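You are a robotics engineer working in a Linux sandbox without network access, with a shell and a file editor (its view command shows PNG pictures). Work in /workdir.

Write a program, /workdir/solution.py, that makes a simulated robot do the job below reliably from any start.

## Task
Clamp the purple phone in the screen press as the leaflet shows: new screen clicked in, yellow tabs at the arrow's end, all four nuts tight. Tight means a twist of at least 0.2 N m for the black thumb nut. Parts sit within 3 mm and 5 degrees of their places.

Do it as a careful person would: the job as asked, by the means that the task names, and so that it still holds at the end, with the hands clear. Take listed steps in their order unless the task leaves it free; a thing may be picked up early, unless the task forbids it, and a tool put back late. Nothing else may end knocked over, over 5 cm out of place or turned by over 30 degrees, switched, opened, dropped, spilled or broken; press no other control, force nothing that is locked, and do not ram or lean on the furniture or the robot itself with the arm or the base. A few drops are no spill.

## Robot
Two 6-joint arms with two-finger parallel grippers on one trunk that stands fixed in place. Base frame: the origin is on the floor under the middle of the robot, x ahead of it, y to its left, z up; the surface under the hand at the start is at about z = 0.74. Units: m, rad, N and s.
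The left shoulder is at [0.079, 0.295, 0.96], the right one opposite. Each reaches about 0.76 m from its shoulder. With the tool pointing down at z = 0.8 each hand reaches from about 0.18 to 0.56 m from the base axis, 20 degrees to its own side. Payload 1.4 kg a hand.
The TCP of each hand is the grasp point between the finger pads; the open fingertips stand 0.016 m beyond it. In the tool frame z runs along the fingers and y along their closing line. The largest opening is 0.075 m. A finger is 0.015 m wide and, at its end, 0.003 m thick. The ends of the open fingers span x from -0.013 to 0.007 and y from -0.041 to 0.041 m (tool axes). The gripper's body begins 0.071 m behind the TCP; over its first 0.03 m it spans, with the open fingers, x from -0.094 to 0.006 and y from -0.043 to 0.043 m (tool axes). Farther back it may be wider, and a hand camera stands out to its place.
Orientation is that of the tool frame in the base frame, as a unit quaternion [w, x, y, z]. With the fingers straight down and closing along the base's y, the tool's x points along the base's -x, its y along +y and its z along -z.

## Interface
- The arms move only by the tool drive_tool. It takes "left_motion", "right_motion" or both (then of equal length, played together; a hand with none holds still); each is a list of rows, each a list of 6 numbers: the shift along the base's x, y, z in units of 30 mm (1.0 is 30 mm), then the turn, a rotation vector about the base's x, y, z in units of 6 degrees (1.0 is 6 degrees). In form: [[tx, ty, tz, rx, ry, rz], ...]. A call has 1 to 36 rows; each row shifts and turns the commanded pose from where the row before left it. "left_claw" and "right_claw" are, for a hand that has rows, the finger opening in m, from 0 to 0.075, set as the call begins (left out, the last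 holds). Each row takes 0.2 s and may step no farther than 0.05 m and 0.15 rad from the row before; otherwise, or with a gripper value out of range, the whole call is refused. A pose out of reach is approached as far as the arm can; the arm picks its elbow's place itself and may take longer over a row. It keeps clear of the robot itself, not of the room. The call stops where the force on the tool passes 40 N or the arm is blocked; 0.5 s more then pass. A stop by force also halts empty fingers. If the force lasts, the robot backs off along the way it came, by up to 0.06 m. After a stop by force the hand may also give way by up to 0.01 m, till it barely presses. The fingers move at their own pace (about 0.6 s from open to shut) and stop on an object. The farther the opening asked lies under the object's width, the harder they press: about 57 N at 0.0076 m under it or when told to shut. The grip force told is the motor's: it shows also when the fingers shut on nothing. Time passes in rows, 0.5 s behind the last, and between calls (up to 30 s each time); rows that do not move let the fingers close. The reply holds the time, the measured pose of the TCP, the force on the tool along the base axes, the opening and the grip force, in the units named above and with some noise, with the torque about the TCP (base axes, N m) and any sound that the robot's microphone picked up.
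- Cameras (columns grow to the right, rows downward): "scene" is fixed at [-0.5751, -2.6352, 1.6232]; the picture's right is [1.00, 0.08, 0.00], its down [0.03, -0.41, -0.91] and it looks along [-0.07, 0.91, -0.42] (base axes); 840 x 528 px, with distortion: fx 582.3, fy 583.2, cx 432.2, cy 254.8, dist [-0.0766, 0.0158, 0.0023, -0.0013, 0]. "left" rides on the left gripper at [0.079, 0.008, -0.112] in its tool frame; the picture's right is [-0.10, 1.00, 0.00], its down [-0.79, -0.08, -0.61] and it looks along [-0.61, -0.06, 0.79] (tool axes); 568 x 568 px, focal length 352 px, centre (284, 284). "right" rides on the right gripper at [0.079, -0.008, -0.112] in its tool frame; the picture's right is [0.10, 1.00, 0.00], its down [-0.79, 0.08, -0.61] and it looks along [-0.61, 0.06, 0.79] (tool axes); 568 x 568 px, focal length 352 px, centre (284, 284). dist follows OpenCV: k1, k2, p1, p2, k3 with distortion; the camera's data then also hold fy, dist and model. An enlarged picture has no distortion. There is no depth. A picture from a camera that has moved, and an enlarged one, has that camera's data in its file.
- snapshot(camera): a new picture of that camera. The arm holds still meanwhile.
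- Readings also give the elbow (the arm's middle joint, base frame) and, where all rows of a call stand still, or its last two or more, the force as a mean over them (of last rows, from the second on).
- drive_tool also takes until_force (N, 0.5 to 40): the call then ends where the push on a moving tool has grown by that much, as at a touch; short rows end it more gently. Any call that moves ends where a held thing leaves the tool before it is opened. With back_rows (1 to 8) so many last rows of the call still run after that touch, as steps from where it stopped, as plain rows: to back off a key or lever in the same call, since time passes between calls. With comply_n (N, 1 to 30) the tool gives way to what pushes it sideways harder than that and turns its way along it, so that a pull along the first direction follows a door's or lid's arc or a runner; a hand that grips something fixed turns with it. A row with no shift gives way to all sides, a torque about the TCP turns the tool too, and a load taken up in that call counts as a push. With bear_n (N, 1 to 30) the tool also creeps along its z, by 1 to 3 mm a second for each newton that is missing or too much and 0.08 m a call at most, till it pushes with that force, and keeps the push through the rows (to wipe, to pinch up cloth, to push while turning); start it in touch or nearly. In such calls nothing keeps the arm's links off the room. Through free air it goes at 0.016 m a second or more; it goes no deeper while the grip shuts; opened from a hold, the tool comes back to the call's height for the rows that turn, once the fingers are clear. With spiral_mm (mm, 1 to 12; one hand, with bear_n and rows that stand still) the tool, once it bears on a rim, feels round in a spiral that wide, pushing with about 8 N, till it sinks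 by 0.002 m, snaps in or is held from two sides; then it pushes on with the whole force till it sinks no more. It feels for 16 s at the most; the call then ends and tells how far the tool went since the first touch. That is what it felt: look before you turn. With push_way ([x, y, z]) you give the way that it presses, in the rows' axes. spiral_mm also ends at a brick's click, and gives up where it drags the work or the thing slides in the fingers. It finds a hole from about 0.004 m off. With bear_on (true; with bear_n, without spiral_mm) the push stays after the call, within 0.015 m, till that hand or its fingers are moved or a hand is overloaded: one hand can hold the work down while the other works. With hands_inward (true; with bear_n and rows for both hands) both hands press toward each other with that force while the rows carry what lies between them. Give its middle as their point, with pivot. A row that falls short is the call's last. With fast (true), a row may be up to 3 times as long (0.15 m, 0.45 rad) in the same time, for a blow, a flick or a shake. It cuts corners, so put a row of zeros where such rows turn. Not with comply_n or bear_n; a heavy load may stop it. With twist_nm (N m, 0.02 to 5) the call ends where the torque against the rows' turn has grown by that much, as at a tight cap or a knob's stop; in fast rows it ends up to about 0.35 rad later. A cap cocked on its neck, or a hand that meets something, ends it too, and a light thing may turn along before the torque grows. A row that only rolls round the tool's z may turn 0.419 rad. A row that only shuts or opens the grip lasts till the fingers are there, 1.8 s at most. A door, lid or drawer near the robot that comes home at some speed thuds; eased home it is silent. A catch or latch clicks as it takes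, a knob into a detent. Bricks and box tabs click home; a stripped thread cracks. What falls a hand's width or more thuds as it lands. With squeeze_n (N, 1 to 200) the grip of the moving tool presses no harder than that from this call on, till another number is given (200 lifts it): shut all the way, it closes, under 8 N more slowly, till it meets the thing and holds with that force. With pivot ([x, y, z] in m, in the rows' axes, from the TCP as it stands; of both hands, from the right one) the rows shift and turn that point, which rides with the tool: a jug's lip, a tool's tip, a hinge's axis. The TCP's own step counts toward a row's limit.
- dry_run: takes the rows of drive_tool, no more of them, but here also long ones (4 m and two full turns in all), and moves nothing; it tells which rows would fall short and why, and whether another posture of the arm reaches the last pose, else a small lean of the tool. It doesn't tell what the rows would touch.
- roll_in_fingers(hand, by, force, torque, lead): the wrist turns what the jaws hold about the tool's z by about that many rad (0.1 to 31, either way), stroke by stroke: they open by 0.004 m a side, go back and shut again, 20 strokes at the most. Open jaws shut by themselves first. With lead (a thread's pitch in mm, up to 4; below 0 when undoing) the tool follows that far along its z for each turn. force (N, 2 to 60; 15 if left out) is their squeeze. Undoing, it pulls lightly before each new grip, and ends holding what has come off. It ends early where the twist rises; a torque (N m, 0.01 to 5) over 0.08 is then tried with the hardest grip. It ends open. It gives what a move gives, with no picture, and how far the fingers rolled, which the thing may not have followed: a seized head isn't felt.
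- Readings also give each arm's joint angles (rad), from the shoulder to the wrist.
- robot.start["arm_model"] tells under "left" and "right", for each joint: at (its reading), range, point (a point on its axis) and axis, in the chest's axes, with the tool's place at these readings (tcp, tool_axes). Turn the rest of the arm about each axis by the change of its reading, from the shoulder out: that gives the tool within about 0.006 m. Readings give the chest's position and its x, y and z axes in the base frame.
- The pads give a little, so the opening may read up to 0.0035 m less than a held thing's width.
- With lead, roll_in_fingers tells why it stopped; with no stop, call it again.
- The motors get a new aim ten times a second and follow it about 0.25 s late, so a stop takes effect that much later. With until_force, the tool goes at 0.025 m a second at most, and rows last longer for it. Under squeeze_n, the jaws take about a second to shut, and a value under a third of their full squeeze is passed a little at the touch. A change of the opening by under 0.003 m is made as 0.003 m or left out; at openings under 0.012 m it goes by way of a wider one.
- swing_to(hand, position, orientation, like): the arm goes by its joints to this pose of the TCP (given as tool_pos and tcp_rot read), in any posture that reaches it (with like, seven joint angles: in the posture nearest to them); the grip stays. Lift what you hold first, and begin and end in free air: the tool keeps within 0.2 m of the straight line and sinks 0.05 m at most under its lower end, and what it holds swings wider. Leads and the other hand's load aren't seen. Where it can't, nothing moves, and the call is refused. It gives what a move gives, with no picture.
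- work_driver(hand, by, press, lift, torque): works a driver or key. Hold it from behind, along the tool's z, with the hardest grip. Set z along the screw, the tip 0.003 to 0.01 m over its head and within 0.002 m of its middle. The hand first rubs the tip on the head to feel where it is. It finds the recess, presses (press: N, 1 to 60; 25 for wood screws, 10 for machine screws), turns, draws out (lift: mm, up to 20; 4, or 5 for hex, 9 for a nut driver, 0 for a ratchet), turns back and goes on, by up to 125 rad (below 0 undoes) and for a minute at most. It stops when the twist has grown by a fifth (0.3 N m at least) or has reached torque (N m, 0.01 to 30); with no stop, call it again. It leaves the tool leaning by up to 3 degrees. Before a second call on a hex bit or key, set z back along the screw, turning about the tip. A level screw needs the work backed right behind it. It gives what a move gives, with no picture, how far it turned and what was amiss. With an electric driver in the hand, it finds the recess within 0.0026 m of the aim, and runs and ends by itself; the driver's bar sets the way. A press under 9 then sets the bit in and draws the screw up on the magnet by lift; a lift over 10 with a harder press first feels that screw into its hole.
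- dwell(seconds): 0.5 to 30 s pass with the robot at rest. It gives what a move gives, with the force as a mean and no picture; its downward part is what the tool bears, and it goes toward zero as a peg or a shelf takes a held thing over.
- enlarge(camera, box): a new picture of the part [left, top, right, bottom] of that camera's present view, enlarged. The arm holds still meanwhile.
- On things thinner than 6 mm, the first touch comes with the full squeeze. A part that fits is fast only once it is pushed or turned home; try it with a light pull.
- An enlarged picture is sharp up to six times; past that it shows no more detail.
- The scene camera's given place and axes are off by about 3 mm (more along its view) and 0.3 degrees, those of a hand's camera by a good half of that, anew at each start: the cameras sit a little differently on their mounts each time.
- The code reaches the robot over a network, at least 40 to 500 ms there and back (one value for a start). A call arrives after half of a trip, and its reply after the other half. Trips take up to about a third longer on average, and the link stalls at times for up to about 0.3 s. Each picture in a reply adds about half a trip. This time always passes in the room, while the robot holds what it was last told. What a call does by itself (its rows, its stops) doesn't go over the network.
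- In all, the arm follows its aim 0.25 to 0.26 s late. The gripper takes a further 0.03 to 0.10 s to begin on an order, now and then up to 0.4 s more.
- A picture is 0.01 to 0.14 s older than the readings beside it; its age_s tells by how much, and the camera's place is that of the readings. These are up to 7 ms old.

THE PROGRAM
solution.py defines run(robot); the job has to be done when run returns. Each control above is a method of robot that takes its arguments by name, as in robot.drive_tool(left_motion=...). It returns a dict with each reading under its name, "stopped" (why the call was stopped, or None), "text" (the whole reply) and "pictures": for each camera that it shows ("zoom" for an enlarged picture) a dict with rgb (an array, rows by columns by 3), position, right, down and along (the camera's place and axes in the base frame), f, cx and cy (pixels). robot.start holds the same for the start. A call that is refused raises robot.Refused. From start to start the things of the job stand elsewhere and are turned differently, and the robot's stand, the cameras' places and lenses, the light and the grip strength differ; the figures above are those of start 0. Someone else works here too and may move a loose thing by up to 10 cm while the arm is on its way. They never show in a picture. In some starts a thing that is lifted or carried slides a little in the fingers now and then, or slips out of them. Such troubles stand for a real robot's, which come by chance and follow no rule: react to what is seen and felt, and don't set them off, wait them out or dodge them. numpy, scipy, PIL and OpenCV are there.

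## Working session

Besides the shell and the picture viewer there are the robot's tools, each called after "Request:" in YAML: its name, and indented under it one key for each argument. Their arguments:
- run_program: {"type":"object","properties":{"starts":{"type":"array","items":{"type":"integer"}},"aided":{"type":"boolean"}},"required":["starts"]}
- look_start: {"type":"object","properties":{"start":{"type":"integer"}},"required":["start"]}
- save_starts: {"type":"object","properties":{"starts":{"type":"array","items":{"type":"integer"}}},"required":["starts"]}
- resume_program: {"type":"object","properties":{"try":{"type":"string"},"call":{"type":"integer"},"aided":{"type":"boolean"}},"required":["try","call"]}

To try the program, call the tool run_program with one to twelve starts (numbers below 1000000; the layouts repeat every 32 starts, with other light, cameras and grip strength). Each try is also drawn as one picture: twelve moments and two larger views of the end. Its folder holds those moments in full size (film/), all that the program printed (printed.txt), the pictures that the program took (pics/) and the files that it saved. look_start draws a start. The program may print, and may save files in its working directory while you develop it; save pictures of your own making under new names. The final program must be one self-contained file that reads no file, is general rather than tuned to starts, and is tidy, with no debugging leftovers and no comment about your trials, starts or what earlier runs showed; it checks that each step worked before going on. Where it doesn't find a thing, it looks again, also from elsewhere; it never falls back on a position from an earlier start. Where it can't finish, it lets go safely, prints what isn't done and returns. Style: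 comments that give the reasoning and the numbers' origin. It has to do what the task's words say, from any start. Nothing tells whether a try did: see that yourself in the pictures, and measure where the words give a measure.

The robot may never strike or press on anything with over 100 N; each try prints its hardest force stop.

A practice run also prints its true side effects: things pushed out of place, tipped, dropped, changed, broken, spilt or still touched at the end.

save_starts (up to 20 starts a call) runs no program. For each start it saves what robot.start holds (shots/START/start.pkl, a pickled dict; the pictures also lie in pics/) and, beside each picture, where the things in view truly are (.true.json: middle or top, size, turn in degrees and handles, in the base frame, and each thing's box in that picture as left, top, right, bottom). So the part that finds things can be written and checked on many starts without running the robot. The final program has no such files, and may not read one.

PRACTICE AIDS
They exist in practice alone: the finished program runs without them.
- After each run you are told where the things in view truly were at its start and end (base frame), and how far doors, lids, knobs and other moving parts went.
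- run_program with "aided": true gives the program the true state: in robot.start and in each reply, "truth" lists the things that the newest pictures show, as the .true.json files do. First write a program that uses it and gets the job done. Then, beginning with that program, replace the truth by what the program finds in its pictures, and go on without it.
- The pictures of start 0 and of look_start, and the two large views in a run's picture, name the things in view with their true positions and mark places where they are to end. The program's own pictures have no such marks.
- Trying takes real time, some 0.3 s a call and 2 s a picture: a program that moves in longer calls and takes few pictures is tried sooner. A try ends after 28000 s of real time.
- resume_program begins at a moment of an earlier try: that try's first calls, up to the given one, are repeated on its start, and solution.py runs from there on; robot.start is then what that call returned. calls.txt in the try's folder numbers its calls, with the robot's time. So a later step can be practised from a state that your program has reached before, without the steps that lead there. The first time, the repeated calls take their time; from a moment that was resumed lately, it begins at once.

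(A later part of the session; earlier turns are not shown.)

Request:
run_program:
  starts: [41,42,43,45,46,47,51,53,56,57,58,62]

```text
start 41: the program ran to its end; ended at 2502 s after 1103 calls; force stops 0; side effects: none; picture: runs/071_start41/film.png
truly, at the start (base frame, m): screen press base middle [0.417, 0.177, 0.775], turned -94.0 degrees; purple phone middle [0.3, 0.482, 0.756], turned -90.0 degrees; yellow cushion pad middle [0.48, 0.483, 0.756], turned -90.0 degrees; pressure plate middle [0.494, -0.09, 0.757], turned -94.0 degrees; blue end stop middle [0.279, 0.131, 0.753], turned 112.0 degrees; red clamp bar middle [0.419, -0.085, 0.757], turned -94.0 degrees; blue end stop middle [0.218, -0.047, 0.753], turned 22.0 degrees; red clamp bar middle [0.364, -0.081, 0.757], turned -94.0 degrees; new black screen middle [0.39, 0.482, 0.753], turned -90.0 degrees; black thumb nut middle [0.279, 0.014, 0.753], turned -86.0 degrees; black thumb nut middle [0.307, -0.048, 0.753], turned -94.0 degrees; black thumb nut middle [0.314, -0.183, 0.753], turned -45.0 degrees; black thumb nut middle [0.449, -0.255, 0.748], turned -48.0 degrees; clamp rest middle [0.404, -0.084, 0.746], turned -94.0 degrees; leaflet middle [0.696, 0.106, 0.873], turned -83.0 degrees
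truly, at the end (base frame, m): screen press base middle [0.417, 0.177, 0.775], turned -94.0 degrees; purple phone middle [0.417, 0.176, 0.766], turned -94.0 degrees; yellow cushion pad middle [0.416, 0.176, 0.774], turned -94.0 degrees; pressure plate middle [0.417, 0.176, 0.783], turned 86.0 degrees; blue end stop middle [0.421, 0.245, 0.769], turned 86.0 degrees; red clamp bar middle [0.419, 0.212, 0.793], turned -4.0 degrees; blue end stop middle [0.411, 0.108, 0.769], turned -94.0 degrees; red clamp bar middle [0.414, 0.141, 0.793], turned -4.0 degrees; black thumb nut middle [0.465, 0.209, 0.806], turned 26.0 degrees; black thumb nut middle [0.373, 0.216, 0.806], turned 149.0 degrees; black thumb nut middle [0.368, 0.144, 0.806], turned -22.0 degrees; phone rest middle [0.39, 0.482, 0.746], turned -90.0 degrees; screw stand middle [0.488, -0.54, 0.746], turned -90.0 degrees; knurled thumb screw middle [0.408, -0.685, 0.783], turned -90.0 degrees; yellow rear shell middle [0.408, -0.74, 0.771], turned -90.0 degrees; rugged cellphone middle [0.408, -0.74, 0.766], turned -90.0 degrees

start 42: the program ran to its end; ended at 2727 s after 1222 calls; force stops 0; side effects: none; picture: runs/071_start42/film.png
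truly, at the start (base frame, m): screen press base middle [0.445, 0.276, 0.775], turned -23.0 degrees; purple phone middle [0.298, 0.569, 0.756], turned -82.0 degrees; yellow cushion pad middle [0.477, 0.593, 0.756], turned -82.0 degrees; pressure plate middle [0.505, 0.027, 0.757], turned -92.0 degrees; blue end stop middle [0.28, 0.337, 0.753], turned 33.0 degrees; red clamp bar middle [0.43, 0.029, 0.757], turned -92.0 degrees; blue end stop middle [0.289, 0.197, 0.753], turned 1.0 degrees; red clamp bar middle [0.375, 0.031, 0.757], turned -92.0 degrees; new black screen middle [0.387, 0.581, 0.753], turned -82.0 degrees; black thumb nut middle [0.305, 0.119, 0.753], turned -92.0 degrees; black thumb nut middle [0.228, 0.111, 0.748], turned 176.0 degrees; black thumb nut middle [0.235, -0.001, 0.748], turned -123.0 degrees; black thumb nut middle [0.236, -0.091, 0.748], turned 169.0 degrees; clamp rest middle [0.415, 0.03, 0.746], turned -92.0 degrees; phone rest middle [0.387, 0.581, 0.746], turned -82.0 degrees; leaflet middle [0.7, 0.295, 0.873], turned -91.0 degrees
truly, at the end (base frame, m): screen press base middle [0.445, 0.276, 0.775], turned -23.0 degrees; purple phone middle [0.445, 0.275, 0.766], turned -23.0 degrees; yellow cushion pad middle [0.447, 0.276, 0.774], turned -23.0 degrees; pressure plate middle [0.447, 0.276, 0.783], turned -23.0 degrees; blue end stop middle [0.382, 0.303, 0.769], turned 157.0 degrees; red clamp bar middle [0.479, 0.262, 0.793], turned -113.0 degrees; blue end stop middle [0.509, 0.249, 0.769], turned -23.0 degrees; red clamp bar middle [0.413, 0.29, 0.793], turned -113.0 degrees; new black screen middle [0.445, 0.275, 0.769], turned -23.0 degrees; black thumb nut middle [0.496, 0.304, 0.807], turned 145.0 degrees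; black thumb nut middle [0.46, 0.22, 0.807], turned 48.0 degrees; black thumb nut middle [0.43, 0.332, 0.807], turned 76.0 degrees; black thumb nut middle [0.394, 0.248, 0.807], turned 10.0 degrees; phone rest middle [0.387, 0.581, 0.746], turned -82.0 degrees; screw stand middle [0.488, -0.44, 0.746], turned -90.0 degrees; yellow rear shell middle [0.408, -0.64, 0.771], turned -90.0 degrees

start 43: the program ran to its end; ended at 2490 s after 1018 calls; force stops 0; side effects: none; picture: runs/071_start43/film.png
truly, at the start (base frame, m): screen press base middle [0.533, 0.212, 0.775], turned 88.0 degrees; purple phone middle [0.341, 0.445, 0.756], turned -82.0 degrees; yellow cushion pad middle [0.519, 0.471, 0.756], turned -82.0 degrees; pressure plate middle [0.558, -0.105, 0.757], turned -89.0 degrees; blue end stop middle [0.384, 0.174, 0.753], turned 175.0 degrees; red clamp bar middle [0.484, -0.107, 0.757], turned -89.0 degrees; blue end stop middle [0.303, 0.226, 0.753], turned -102.0 degrees; red clamp bar middle [0.429, -0.109, 0.757], turned -89.0 degrees; new black screen middle [0.43, 0.458, 0.753], turned -82.0 degrees; black thumb nut middle [0.469, 0.073, 0.748], turned 170.0 degrees; black thumb nut middle [0.308, 0.059, 0.748], turned -165.0 degrees; black thumb nut middle [0.362, -0.109, 0.753], turned 71.0 degrees; black thumb nut middle [0.289, -0.119, 0.748], turned -68.0 degrees; screw stand middle [0.538, -0.54, 0.746], turned -90.0 degrees; knurled thumb screw middle [0.458, -0.685, 0.783], turned -90.0 degrees; yellow rear shell middle [0.458, -0.74, 0.771], turned -90.0 degrees
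truly, at the end (base frame, m): screen press base middle [0.533, 0.212, 0.775], turned 88.0 degrees; purple phone middle [0.533, 0.211, 0.766], turned 88.0 degrees; yellow cushion pad middle [0.534, 0.212, 0.774], turned -92.0 degrees; pressure plate middle [0.534, 0.212, 0.783], turned -92.0 degrees; blue end stop middle [0.536, 0.28, 0.769], turned 86.0 degrees; red clamp bar middle [0.535, 0.248, 0.793], turned -3.0 degrees; blue end stop middle [0.53, 0.143, 0.769], turned -92.0 degrees; red clamp bar middle [0.532, 0.176, 0.793], turned -3.0 degrees; new black screen middle [0.533, 0.211, 0.769], turned 88.0 degrees; black thumb nut middle [0.578, 0.174, 0.807], turned -111.0 degrees; black thumb nut middle [0.489, 0.25, 0.807], turned -156.0 degrees; black thumb nut middle [0.486, 0.178, 0.807], turned 64.0 degrees; phone rest middle [0.43, 0.458, 0.746], turned -82.0 degrees; screw stand middle [0.538, -0.54, 0.746], turned -90.0 degrees; yellow rear shell middle [0.458, -0.74, 0.771], turned -90.0 degrees; rugged cellphone middle [0.458, -0.74, 0.766], turned -90.0 degrees

start 45: the program ran to its end; ended at 3020 s after 1297 calls; force stops 0; side effects: none; picture: runs/071_start45/film.png
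truly, at the start (base frame, m): screen press base middle [0.555, 0.175, 0.775], turned -110.0 degrees; purple phone middle [0.385, 0.482, 0.756], turned -89.0 degrees; yellow cushion pad middle [0.565, 0.485, 0.756], turned -89.0 degrees; pressure plate middle [0.596, -0.127, 0.757], turned -92.0 degrees; blue end stop middle [0.41, 0.252, 0.753], turned -76.0 degrees; red clamp bar middle [0.521, -0.124, 0.757], turned -92.0 degrees; blue end stop middle [0.393, 0.137, 0.753], turned 104.0 degrees; red clamp bar middle [0.467, -0.122, 0.757], turned -92.0 degrees; new black screen middle [0.475, 0.484, 0.753], turned -89.0 degrees; black thumb nut middle [0.418, 0.059, 0.748], turned 11.0 degrees; black thumb nut middle [0.369, 0.047, 0.748], turned 109.0 degrees; black thumb nut middle [0.32, -0.134, 0.748], turned 97.0 degrees; black thumb nut middle [0.447, -0.248, 0.753], turned -1.0 degrees; clamp rest middle [0.507, -0.124, 0.746], turned -92.0 degrees; phone rest middle [0.475, 0.484, 0.746], turned -89.0 degrees
truly, at the end (base frame, m): screen press base middle [0.555, 0.175, 0.775], turned -110.0 degrees; purple phone middle [0.555, 0.176, 0.766], turned -109.0 degrees; yellow cushion pad middle [0.555, 0.175, 0.774], turned -110.0 degrees; pressure plate middle [0.557, 0.176, 0.783], turned -110.0 degrees; blue end stop middle [0.579, 0.24, 0.769], turned 70.0 degrees; red clamp bar middle [0.567, 0.21, 0.793], turned -20.0 degrees; blue end stop middle [0.532, 0.111, 0.769], turned -111.0 degrees; red clamp bar middle [0.542, 0.142, 0.793], turned -20.0 degrees; new black screen middle [0.555, 0.176, 0.769], turned -110.0 degrees; black thumb nut middle [0.586, 0.126, 0.806], turned 66.0 degrees; black thumb nut middle [0.524, 0.225, 0.806], turned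 -134.0 degrees; black thumb nut middle [0.499, 0.157, 0.806], turned -108.0 degrees; phone rest middle [0.475, 0.484, 0.746], turned -89.0 degrees; knurled thumb screw middle [0.508, -0.685, 0.783], turned -90.0 degrees; screw stand middle [0.588, -0.54, 0.746], turned -90.0 degrees; yellow rear shell middle [0.508, -0.74, 0.771], turned -90.0 degrees

start 46: the program ran to its end; ended at 3024 s after 1312 calls; force stops 0; side effects: none; picture: runs/071_start46/film.png
truly, at the start (base frame, m): screen press base middle [0.469, 0.28, 0.775], turned 169.0 degrees; purple phone middle [0.332, 0.557, 0.756], turned -93.0 degrees; yellow cushion pad middle [0.512, 0.549, 0.756], turned -93.0 degrees; pressure plate middle [0.555, 0.068, 0.757], turned -88.0 degrees; blue end stop middle [0.305, 0.369, 0.753], turned 94.0 degrees; red clamp bar middle [0.48, 0.065, 0.757], turned -88.0 degrees; blue end stop middle [0.283, 0.18, 0.753], turned 22.0 degrees; red clamp bar middle [0.425, 0.063, 0.757], turned -88.0 degrees; new black screen middle [0.422, 0.553, 0.753], turned -93.0 degrees; black thumb nut middle [0.389, 0.16, 0.753], turned -55.0 degrees; black thumb nut middle [0.364, 0.089, 0.753], turned -88.0 degrees; black thumb nut middle [0.289, 0.057, 0.748], turned -125.0 degrees; black thumb nut middle [0.45, -0.139, 0.748], turned -150.0 degrees; clamp rest middle [0.465, 0.064, 0.746], turned -88.0 degrees; phone rest middle [0.422, 0.553, 0.746], turned -93.0 degrees
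truly, at the end (base frame, m): screen press base middle [0.469, 0.28, 0.775], turned 169.0 degrees; purple phone middle [0.468, 0.282, 0.766], turned 169.0 degrees; yellow cushion pad middle [0.468, 0.28, 0.774], turned 169.0 degrees; pressure plate middle [0.47, 0.28, 0.783], turned -11.0 degrees; blue end stop middle [0.536, 0.268, 0.769], turned -11.0 degrees; red clamp bar middle [0.504, 0.274, 0.793], turned 79.0 degrees; blue end stop middle [0.401, 0.294, 0.769], turned 169.0 degrees; red clamp bar middle [0.434, 0.288, 0.793], turned 79.0 degrees; black thumb nut middle [0.513, 0.319, 0.806], turned 41.0 degrees; black thumb nut middle [0.496, 0.229, 0.806], turned -10.0 degrees; black thumb nut middle [0.442, 0.332, 0.806], turned -26.0 degrees; black thumb nut middle [0.425, 0.242, 0.806], turned 18.0 degrees; phone rest middle [0.422, 0.553, 0.746], turned -93.0 degrees; knurled thumb screw middle [0.458, -0.585, 0.783], turned -90.0 degrees; yellow rear shell middle [0.458, -0.64, 0.771], turned -90.0 degrees; screw stand middle [0.538, -0.44, 0.746], turned -90.0 degrees

start 47: the program ran to its end; ended at 2667 s after 1089 calls; force stops 0; side effects: none; picture: runs/071_start47/film.png
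truly, at the start (base frame, m): screen press base middle [0.46, 0.249, 0.775], turned -66.0 degrees; purple phone middle [0.308, 0.509, 0.756], turned -91.0 degrees; yellow cushion pad middle [0.488, 0.507, 0.756], turned -91.0 degrees; pressure plate middle [0.491, -0.032, 0.757], turned -92.0 degrees; blue end stop middle [0.326, 0.273, 0.753], turned -3.0 degrees; red clamp bar middle [0.416, -0.029, 0.757], turned -92.0 degrees; blue end stop middle [0.287, 0.152, 0.753], turned -26.0 degrees; red clamp bar middle [0.361, -0.027, 0.757], turned -92.0 degrees; new black screen middle [0.398, 0.508, 0.753], turned -91.0 degrees; black thumb nut middle [0.222, 0.024, 0.748], turned 151.0 degrees; black thumb nut middle [0.211, -0.052, 0.748], turned -128.0 degrees; black thumb nut middle [0.269, -0.062, 0.753], turned 28.0 degrees; black thumb nut middle [0.308, -0.209, 0.748], turned 66.0 degrees; clamp rest middle [0.401, -0.028, 0.746], turned -92.0 degrees; phone rest middle [0.398, 0.508, 0.746], turned -91.0 degrees; leaflet middle [0.698, 0.226, 0.873], turned -91.0 degrees
truly, at the end (base frame, m): screen press base middle [0.461, 0.249, 0.775], turned -66.0 degrees; purple phone middle [0.461, 0.25, 0.766], turned -66.0 degrees; yellow cushion pad middle [0.461, 0.25, 0.774], turned 115.0 degrees; pressure plate middle [0.461, 0.249, 0.783], turned -65.0 degrees; blue end stop middle [0.489, 0.187, 0.769], turned -66.0 degrees; red clamp bar middle [0.476, 0.217, 0.793], turned 24.0 degrees; blue end stop middle [0.433, 0.312, 0.769], turned 114.0 degrees; red clamp bar middle [0.445, 0.282, 0.793], turned 24.0 degrees; new black screen middle [0.461, 0.25, 0.769], turned -66.0 degrees; black thumb nut middle [0.517, 0.235, 0.806], turned 48.0 degrees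; black thumb nut middle [0.433, 0.198, 0.806], turned 92.0 degrees; black thumb nut middle [0.488, 0.301, 0.806], turned -176.0 degrees; black thumb nut middle [0.404, 0.263, 0.806], turned -98.0 degrees; phone rest middle [0.398, 0.508, 0.746], turned -91.0 degrees; knurled thumb screw middle [0.408, -0.635, 0.783], turned -90.0 degrees; screw stand middle [0.488, -0.49, 0.746], turned -90.0 degrees

start 51: the program ran to its end; ended at 3296 s after 1409 calls; force stops 0; side effects: none; picture: runs/071_start51/film.png
truly, at the start (base frame, m): screen press base middle [0.549, 0.299, 0.775], turned -96.0 degrees; purple phone middle [0.403, 0.575, 0.756], turned -102.0 degrees; yellow cushion pad middle [0.58, 0.539, 0.756], turned -102.0 degrees; pressure plate middle [0.597, 0.008, 0.757], turned -91.0 degrees; blue end stop middle [0.402, 0.351, 0.753], turned 95.0 degrees; red clamp bar middle [0.522, 0.009, 0.757], turned -91.0 degrees; blue end stop middle [0.416, 0.248, 0.753], turned -60.0 degrees; red clamp bar middle [0.467, 0.01, 0.757], turned -91.0 degrees; new black screen middle [0.492, 0.557, 0.753], turned -102.0 degrees; black thumb nut middle [0.442, 0.181, 0.748], turned 52.0 degrees; black thumb nut middle [0.317, 0.228, 0.748], turned -26.0 degrees; black thumb nut middle [0.328, 0.052, 0.748], turned 158.0 degrees; black thumb nut middle [0.35, -0.087, 0.748], turned -45.0 degrees; clamp rest middle [0.507, 0.01, 0.746], turned -91.0 degrees; phone rest middle [0.492, 0.557, 0.746], turned -102.0 degrees
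truly, at the end (base frame, m): screen press base middle [0.549, 0.299, 0.775], turned -96.0 degrees; purple phone middle [0.549, 0.298, 0.766], turned -96.0 degrees; yellow cushion pad middle [0.549, 0.299, 0.774], turned 85.0 degrees; pressure plate middle [0.55, 0.3, 0.783], turned 84.0 degrees; blue end stop middle [0.542, 0.23, 0.769], turned -97.0 degrees; red clamp bar middle [0.554, 0.335, 0.793], turned -7.0 degrees; blue end stop middle [0.557, 0.368, 0.769], turned 84.0 degrees; red clamp bar middle [0.545, 0.263, 0.793], turned -7.0 degrees; new black screen middle [0.549, 0.298, 0.769], turned -96.0 degrees; black thumb nut middle [0.591, 0.258, 0.806], turned -71.0 degrees; black thumb nut middle [0.507, 0.34, 0.806], turned -117.0 degrees; black thumb nut middle [0.499, 0.268, 0.806], turned 61.0 degrees; knurled thumb screw middle [0.508, -0.585, 0.783], turned -90.0 degrees; phone rest middle [0.492, 0.557, 0.746], turned -102.0 degrees; yellow rear shell middle [0.508, -0.64, 0.771], turned -90.0 degrees; rugged cellphone middle [0.508, -0.64, 0.766], turned -90.0 degrees

start 53: the program ran to its end; ended at 3226 s after 1438 calls; force stops 0; side effects: none; picture: runs/071_start53/film.png
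truly, at the start (base frame, m): screen press base middle [0.556, 0.233, 0.775], turned 107.0 degrees; purple phone middle [0.457, 0.514, 0.756], turned -84.0 degrees; yellow cushion pad middle [0.635, 0.534, 0.756], turned -84.0 degrees; pressure plate middle [0.648, -0.044, 0.757], turned -88.0 degrees; blue end stop middle [0.415, 0.259, 0.753], turned -106.0 degrees; red clamp bar middle [0.573, -0.046, 0.757], turned -88.0 degrees; blue end stop middle [0.412, 0.141, 0.753], turned -77.0 degrees; red clamp bar middle [0.518, -0.048, 0.757], turned -88.0 degrees; new black screen middle [0.546, 0.524, 0.753], turned -84.0 degrees; black thumb nut middle [0.383, 0.073, 0.748], turned -146.0 degrees; black thumb nut middle [0.436, 0.044, 0.753], turned 126.0 degrees; black thumb nut middle [0.459, -0.078, 0.753], turned -88.0 degrees; black thumb nut middle [0.428, -0.15, 0.753], turned 117.0 degrees; screw stand middle [0.638, -0.49, 0.746], turned -90.0 degrees; yellow rear shell middle [0.558, -0.69, 0.771], turned -90.0 degrees; rugged cellphone middle [0.558, -0.69, 0.766], turned -90.0 degrees
truly, at the end (base frame, m): screen press base middle [0.556, 0.233, 0.775], turned 107.0 degrees; purple phone middle [0.556, 0.233, 0.766], turned 107.0 degrees; yellow cushion pad middle [0.558, 0.234, 0.774], turned 107.0 degrees; pressure plate middle [0.557, 0.233, 0.783], turned -74.0 degrees; blue end stop middle [0.576, 0.168, 0.769], turned -74.0 degrees; red clamp bar middle [0.546, 0.267, 0.793], turned -164.0 degrees; blue end stop middle [0.537, 0.299, 0.769], turned 106.0 degrees; red clamp bar middle [0.567, 0.198, 0.793], turned 17.0 degrees; new black screen middle [0.556, 0.233, 0.769], turned 107.0 degrees; black thumb nut middle [0.59, 0.281,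 0.806], turned -85.0 degrees; black thumb nut middle [0.522, 0.186, 0.806], turned -111.0 degrees; black thumb nut middle [0.502, 0.255, 0.806], turned 39.0 degrees; phone rest middle [0.546, 0.524, 0.746], turned -84.0 degrees; screw stand middle [0.638, -0.49, 0.746], turned -90.0 degrees; yellow rear shell middle [0.558, -0.69, 0.771], turned -90.0 degrees; rugged cellphone middle [0.558, -0.69, 0.766], turned -90.0 degrees

start 56: the program ran to its end; ended at 2767 s after 1187 calls; force stops 0; side effects: none; picture: runs/071_start56/film.png
truly, at the start (base frame, m): screen press base middle [0.511, 0.168, 0.775], turned -56.0 degrees; purple phone middle [0.324, 0.49, 0.756], turned -102.0 degrees; yellow cushion pad middle [0.5, 0.453, 0.756], turned -102.0 degrees; pressure plate middle [0.543, -0.08, 0.757], turned -90.0 degrees; blue end stop middle [0.328, 0.206, 0.753], turned -155.0 degrees; red clamp bar middle [0.468, -0.08, 0.757], turned -90.0 degrees; blue end stop middle [0.348, 0.105, 0.753], turned -106.0 degrees; red clamp bar middle [0.413, -0.08, 0.757], turned -90.0 degrees; new black screen middle [0.412, 0.472, 0.753], turned -102.0 degrees; black thumb nut middle [0.294, -0.007, 0.748], turned -13.0 degrees; black thumb nut middle [0.284, -0.09, 0.748], turned -122.0 degrees; black thumb nut middle [0.285, -0.172, 0.748], turned -101.0 degrees; black thumb nut middle [0.423, -0.249, 0.748], turned -4.0 degrees; clamp rest middle [0.453, -0.08, 0.746], turned -90.0 degrees; phone rest middle [0.412, 0.472, 0.746], turned -102.0 degrees
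truly, at the end (base frame, m): screen press base middle [0.511, 0.168, 0.775], turned -56.0 degrees; purple phone middle [0.512, 0.168, 0.766], turned -55.0 degrees; yellow cushion pad middle [0.511, 0.167, 0.774], turned 125.0 degrees; pressure plate middle [0.512, 0.167, 0.783], turned 125.0 degrees; blue end stop middle [0.472, 0.225, 0.769], turned 125.0 degrees; red clamp bar middle [0.532, 0.138, 0.793], turned 34.0 degrees; blue end stop middle [0.55, 0.111, 0.769], turned -56.0 degrees; red clamp bar middle [0.491, 0.198, 0.793], turned 34.0 degrees; black thumb nut middle [0.569, 0.164, 0.807], turned 120.0 degrees; black thumb nut middle [0.529, 0.224, 0.807], turned -161.0 degrees; black thumb nut middle [0.494, 0.112, 0.807], turned 156.0 degrees; black thumb nut middle [0.453, 0.172, 0.807], turned -78.0 degrees; phone rest middle [0.412, 0.472, 0.746], turned -102.0 degrees; screw stand middle [0.538, -0.54, 0.746], turned -90.0 degrees; knurled thumb screw middle [0.458, -0.685, 0.783], turned -90.0 degrees; yellow rear shell middle [0.458, -0.74, 0.771], turned -90.0 degrees

start 57: the program ran to its end; ended at 3824 s after 1436 calls; force stops 0; side effects: none; picture: runs/071_start57/film.png
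truly, at the start (base frame, m): screen press base middle [0.563, 0.297, 0.775], turned 78.0 degrees; purple phone middle [0.409, 0.562, 0.756], turned -89.0 degrees; yellow cushion pad middle [0.589, 0.564, 0.756], turned -89.0 degrees; pressure plate middle [0.602, 0.028, 0.757], turned -88.0 degrees; blue end stop middle [0.358, 0.375, 0.753], turned -100.0 degrees; red clamp bar middle [0.527, 0.026, 0.757], turned -88.0 degrees; blue end stop middle [0.337, 0.129, 0.753], turned -10.0 degrees; red clamp bar middle [0.472, 0.024, 0.757], turned -88.0 degrees; new black screen middle [0.499, 0.563, 0.753], turned -89.0 degrees; black thumb nut middle [0.432, 0.065, 0.753], turned -71.0 degrees; black thumb nut middle [0.386, 0.034, 0.753], turned 99.0 degrees; black thumb nut middle [0.321, -0.114, 0.748], turned -40.0 degrees; black thumb nut middle [0.519, -0.11, 0.748], turned -175.0 degrees; phone rest middle [0.499, 0.563, 0.746], turned -89.0 degrees; yellow rear shell middle [0.508, -0.64, 0.771], turned -90.0 degrees; screw stand middle [0.588, -0.44, 0.746], turned -90.0 degrees
truly, at the end (base frame, m): screen press base middle [0.563, 0.297, 0.775], turned 77.0 degrees; purple phone middle [0.562, 0.297, 0.766], turned 77.0 degrees; yellow cushion pad middle [0.563, 0.295, 0.774], turned -103.0 degrees; pressure plate middle [0.564, 0.298, 0.783], turned 77.0 degrees; blue end stop middle [0.577, 0.364, 0.769], turned 77.0 degrees; red clamp bar middle [0.57, 0.333, 0.793], turned -13.0 degrees; blue end stop middle [0.547, 0.23, 0.769], turned -102.0 degrees; red clamp bar middle [0.555, 0.262, 0.793], turned -13.0 degrees; new black screen middle [0.562, 0.297, 0.769], turned 77.0 degrees; black thumb nut middle [0.615, 0.322, 0.806], turned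 -123.0 degrees; black thumb nut middle [0.6, 0.252, 0.806], turned 52.0 degrees; black thumb nut middle [0.51, 0.272, 0.806], turned -102.0 degrees; knurled thumb screw middle [0.508, -0.585, 0.783], turned -90.0 degrees; phone rest middle [0.499, 0.563, 0.746], turned -89.0 degrees; yellow rear shell middle [0.508, -0.64, 0.771], turned -90.0 degrees; rugged cellphone middle [0.508, -0.64, 0.766], turned -90.0 degrees

start 58: the program ran to its end; ended at 2952 s after 1357 calls; force stops 0; side effects: none; picture: runs/071_start58/film.png
truly, at the start (base frame, m): screen press base middle [0.555, 0.104, 0.775], turned -98.0 degrees; purple phone middle [0.453, 0.394, 0.756], turned -80.0 degrees; yellow cushion pad middle [0.63, 0.427, 0.756], turned -80.0 degrees; pressure plate middle [0.643, -0.13, 0.757], turned -90.0 degrees; blue end stop middle [0.417, 0.15, 0.753], turned -156.0 degrees; red clamp bar middle [0.568, -0.13, 0.757], turned -90.0 degrees; blue end stop middle [0.426, 0.05, 0.753], turned -151.0 degrees; red clamp bar middle [0.513, -0.13, 0.757], turned -90.0 degrees; new black screen middle [0.541, 0.41, 0.753], turned -80.0 degrees; black thumb nut middle [0.377, -0.03, 0.748], turned -26.0 degrees; black thumb nut middle [0.421, -0.132, 0.753], turned 9.0 degrees; black thumb nut middle [0.374, -0.194, 0.748], turned -99.0 degrees; black thumb nut middle [0.51, -0.286, 0.748], turned 75.0 degrees; clamp rest middle [0.553, -0.13, 0.746], turned -90.0 degrees; phone rest middle [0.541, 0.41, 0.746], turned -80.0 degrees
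truly, at the end (base frame, m): screen press base middle [0.555, 0.104, 0.775], turned -98.0 degrees; purple phone middle [0.555, 0.104, 0.766], turned -98.0 degrees; yellow cushion pad middle [0.557, 0.105, 0.774], turned 83.0 degrees; pressure plate middle [0.556, 0.105, 0.783], turned -98.0 degrees; blue end stop middle [0.546, 0.036, 0.769], turned -98.0 degrees; red clamp bar middle [0.559, 0.14, 0.793], turned -8.0 degrees; blue end stop middle [0.564, 0.172, 0.769], turned 82.0 degrees; red clamp bar middle [0.55, 0.067, 0.793], turned 172.0 degrees; new black screen middle [0.555, 0.104, 0.769], turned -98.0 degrees; black thumb nut middle [0.605, 0.133, 0.806], turned 121.0 degrees; black thumb nut middle [0.514, 0.146, 0.806], turned 51.0 degrees; black thumb nut middle [0.504, 0.074, 0.806], turned -81.0 degrees; phone rest middle [0.542, 0.41, 0.746], turned -80.0 degrees

start 62: the program ran to its end; ended at 4360 s after 1808 calls; force stops 0; side effects: none; picture: runs/071_start62/film.png
truly, at the start (base frame, m): screen press base middle [0.6, 0.057, 0.775], turned -4.0 degrees; purple phone middle [0.466, 0.343, 0.756], turned -83.0 degrees; yellow cushion pad middle [0.644, 0.365, 0.756], turned -83.0 degrees; pressure plate middle [0.658, -0.21, 0.757], turned -95.0 degrees; blue end stop middle [0.449, 0.16, 0.753], turned 170.0 degrees; red clamp bar middle [0.583, -0.204, 0.757], turned -95.0 degrees; blue end stop middle [0.413, 0.04, 0.753], turned -55.0 degrees; red clamp bar middle [0.528, -0.199, 0.757], turned -95.0 degrees; new black screen middle [0.555, 0.354, 0.753], turned -83.0 degrees; black thumb nut middle [0.385, -0.034, 0.748], turned -6.0 degrees; black thumb nut middle [0.451, -0.029, 0.748], turned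 -21.0 degrees; black thumb nut middle [0.384, -0.146, 0.748], turned -37.0 degrees; black thumb nut middle [0.529, -0.292, 0.753], turned 51.0 degrees; clamp rest middle [0.568, -0.202, 0.746], turned -95.0 degrees; phone rest middle [0.555, 0.354, 0.746], turned -83.0 degrees
truly, at the end (base frame, m): screen press base middle [0.56, 0.059, 0.775], turned 16.0 degrees; purple phone middle [0.561, 0.059, 0.766], turned 16.0 degrees; yellow cushion pad middle [0.559, 0.058, 0.774], turned 16.0 degrees; pressure plate middle [0.561, 0.06, 0.783], turned -164.0 degrees; blue end stop middle [0.494, 0.04, 0.769], turned -164.0 degrees; red clamp bar middle [0.525, 0.05, 0.793], turned -75.0 degrees; blue end stop middle [0.626, 0.078, 0.769], turned 16.0 degrees; red clamp bar middle [0.594, 0.07, 0.793], turned -74.0 degrees; black thumb nut middle [0.581, 0.113, 0.806], turned 158.0 degrees; black thumb nut middle [0.607, 0.025, 0.806], turned -167.0 degrees; black thumb nut middle [0.538, 0.005, 0.806], turned -59.0 degrees; black thumb nut middle [0.512, 0.093, 0.806], turned 162.0 degrees; phone rest middle [0.555, 0.354, 0.746], turned -83.0 degrees; clamp rest middle [0.568, -0.202, 0.746], turned -95.0 degrees
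```

```bash
cd /workdir/runs; for d in 071_*; do echo "== $d: [$(cat $d/printed.txt | tail -3)] $(ls $d | tr '\n' ' ') pics $(ls $d/pics | grep -c png)"; done; tail -12 071_start41/calls.txt; ls 071_start41/film
```

```text
== 071_start41: [] calls.txt film film.png pics printed.txt solution.py  pics 243
== 071_start42: [] calls.txt film film.png pics printed.txt solution.py  pics 268
== 071_start43: [] calls.txt film film.png pics printed.txt solution.py  pics 222
== 071_start45: [] calls.txt film film.png pics printed.txt solution.py  pics 255
== 071_start46: [] calls.txt film film.png pics printed.txt solution.py  pics 304
== 071_start47: [] calls.txt film film.png pics printed.txt solution.py  pics 253
== 071_start51: [] calls.txt film film.png pics printed.txt solution.py  pics 256
== 071_start53: [] calls.txt film film.png pics printed.txt solution.py  pics 279
== 071_start56: [] calls.txt film film.png pics printed.txt solution.py  pics 259
== 071_start57: [] calls.txt film film.png pics printed.txt solution.py  pics 254
== 071_start58: [] calls.txt film film.png pics printed.txt solution.py  pics 284
== 071_start62: [] calls.txt film film.png pics printed.txt solution.py  pics 353
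1092 2480.4 s drive_tool
1093 2483.2 s drive_tool
1094 2485.9 s drive_tool
1095 2486.0 s snapshot
1096 2487.6 s drive_tool
1097 2489.1 s drive_tool
1098 2490.5 s drive_tool
1099 2492.3 s drive_tool
1100 2494.9 s dwell
1101 2496.3 s drive_tool
1102 2498.1 s drive_tool
1103 2501.6 s drive_tool
00_0s.png
01_54s.png
02_133s.png
03_239s.png
04_371s.png
05_573s.png
06_836s.png
07_1036s.png
08_1283s.png
09_1663s.png
10_2045s.png
11_2502s.png
```

```bash
cd /workdir/dev; cat > last.py <<'E'
import sys,glob,cv2,numpy as np
ims=[]
for d in sorted(glob.glob('/workdir/runs/%s_start*'%sys.argv[1]),key=lambda d:int(d.split('start')[1])):
    f=sorted(glob.glob(d+'/pics/*.png'),key=lambda f:int(f.split('/')[-1].split('_')[0]))
    im=cv2.resize(cv2.imread(f[-2]),(420,420),interpolation=cv2.INTER_AREA)
    cv2.putText(im,d.split('start')[1],(8,28),0,0.9,(0,0,255),2); ims.append(im)
while len(ims)%4: ims.append(ims[0]*0)
cv2.imwrite('/workdir/dev/v.png',np.vstack([np.hstack(ims[i:i+4]) for i in range(0,len(ims),4)]))
E
python3 last.py 071; ls ../runs/071_start41/pics | tail -4
```

```text
990_left.json
990_left.png
995_left.json
995_left.png
```

View /workdir/dev/v.png

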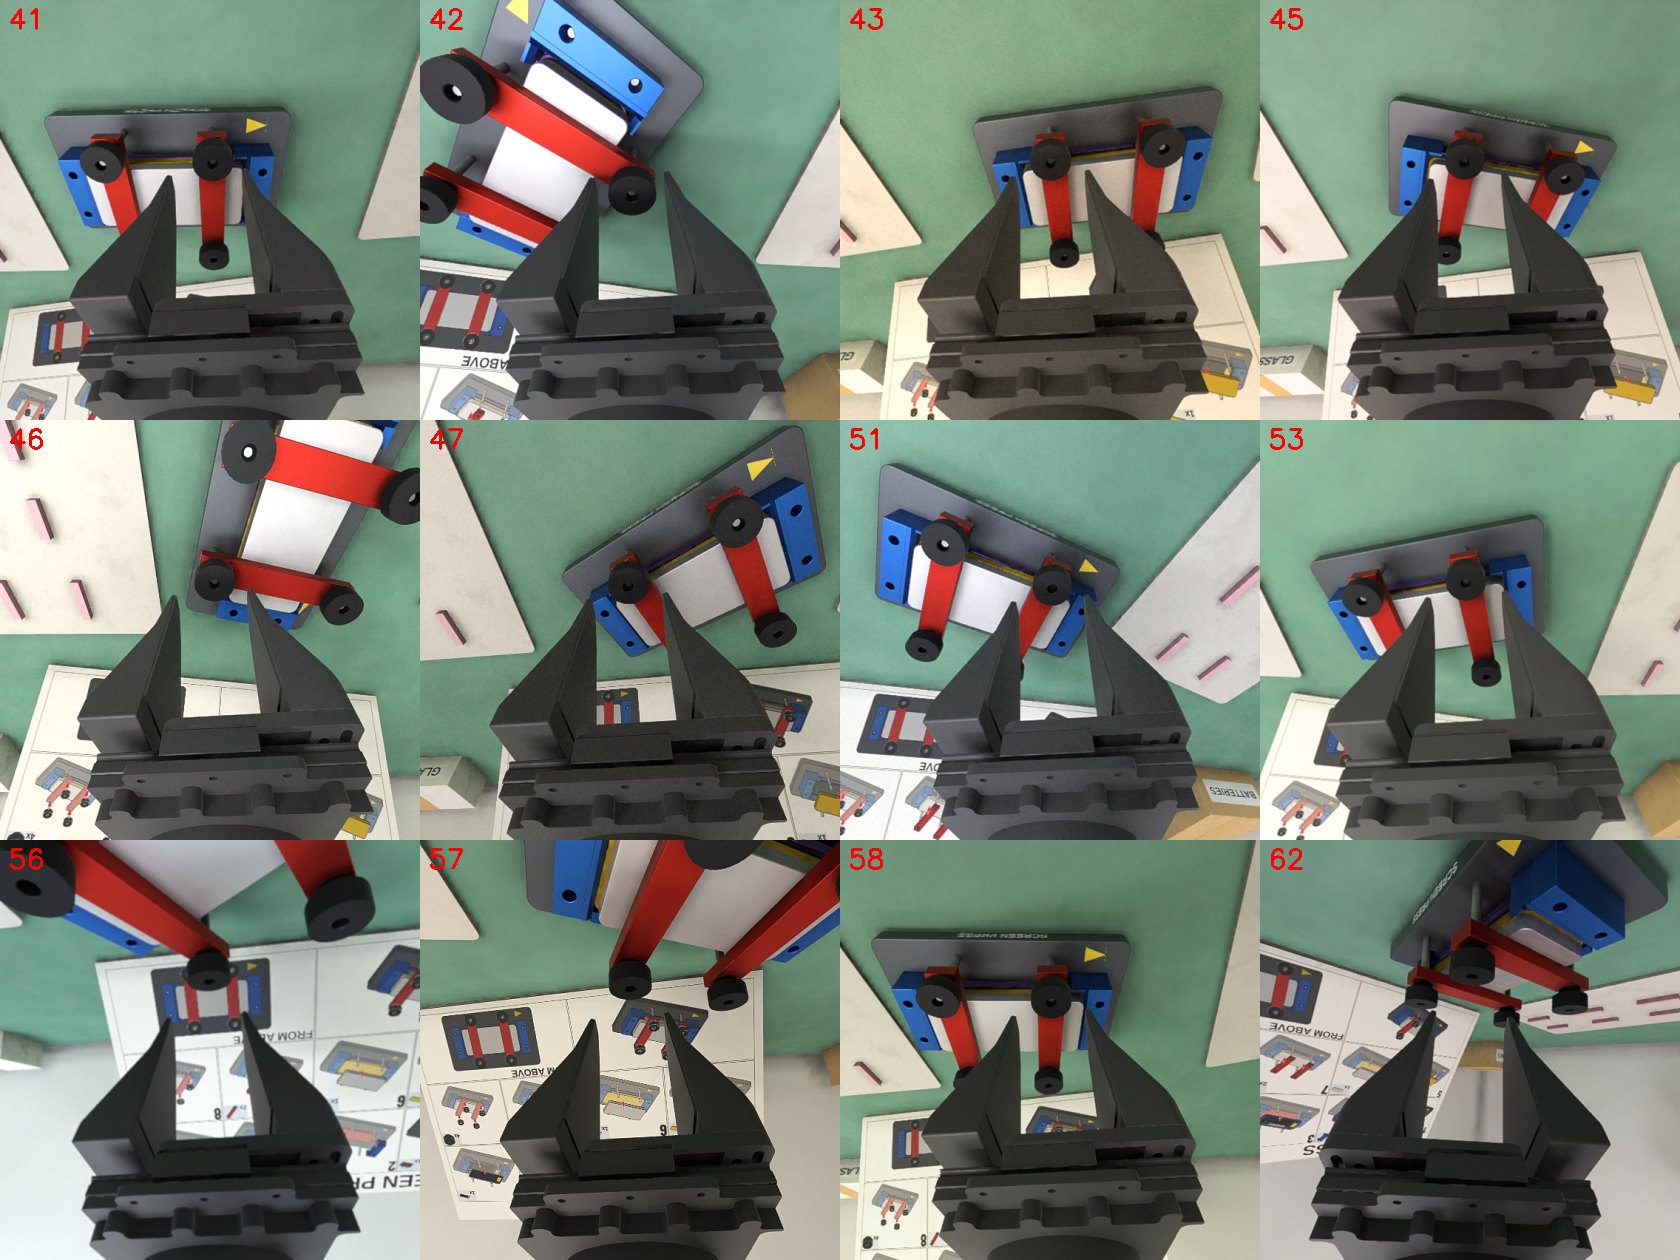

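```bash
cd /workdir/dev; cat > last2.py <<'E'
import sys,glob,cv2,numpy as np
rows=[]
for s in sys.argv[2:]:
    d='/workdir/runs/%s_start%s'%(sys.argv[1],s)
    f=sorted(glob.glob(d+'/pics/*.png'),key=lambda f:int(f.split('/')[-1].split('_')[0]))
    ims=[cv2.resize(cv2.imread(f[k])[:400],(400,282),interpolation=cv2.INTER_AREA) for k in (-8,-6,-4,-2)]
    cv2.putText(ims[0],s,(8,28),0,0.9,(0,0,255),2); rows.append(np.hstack(ims))
cv2.imwrite('/workdir/dev/v.png',np.vstack(rows))
E
python3 last2.py 071 41 43 45 51 53 57 58
```

```text
(no output)
```

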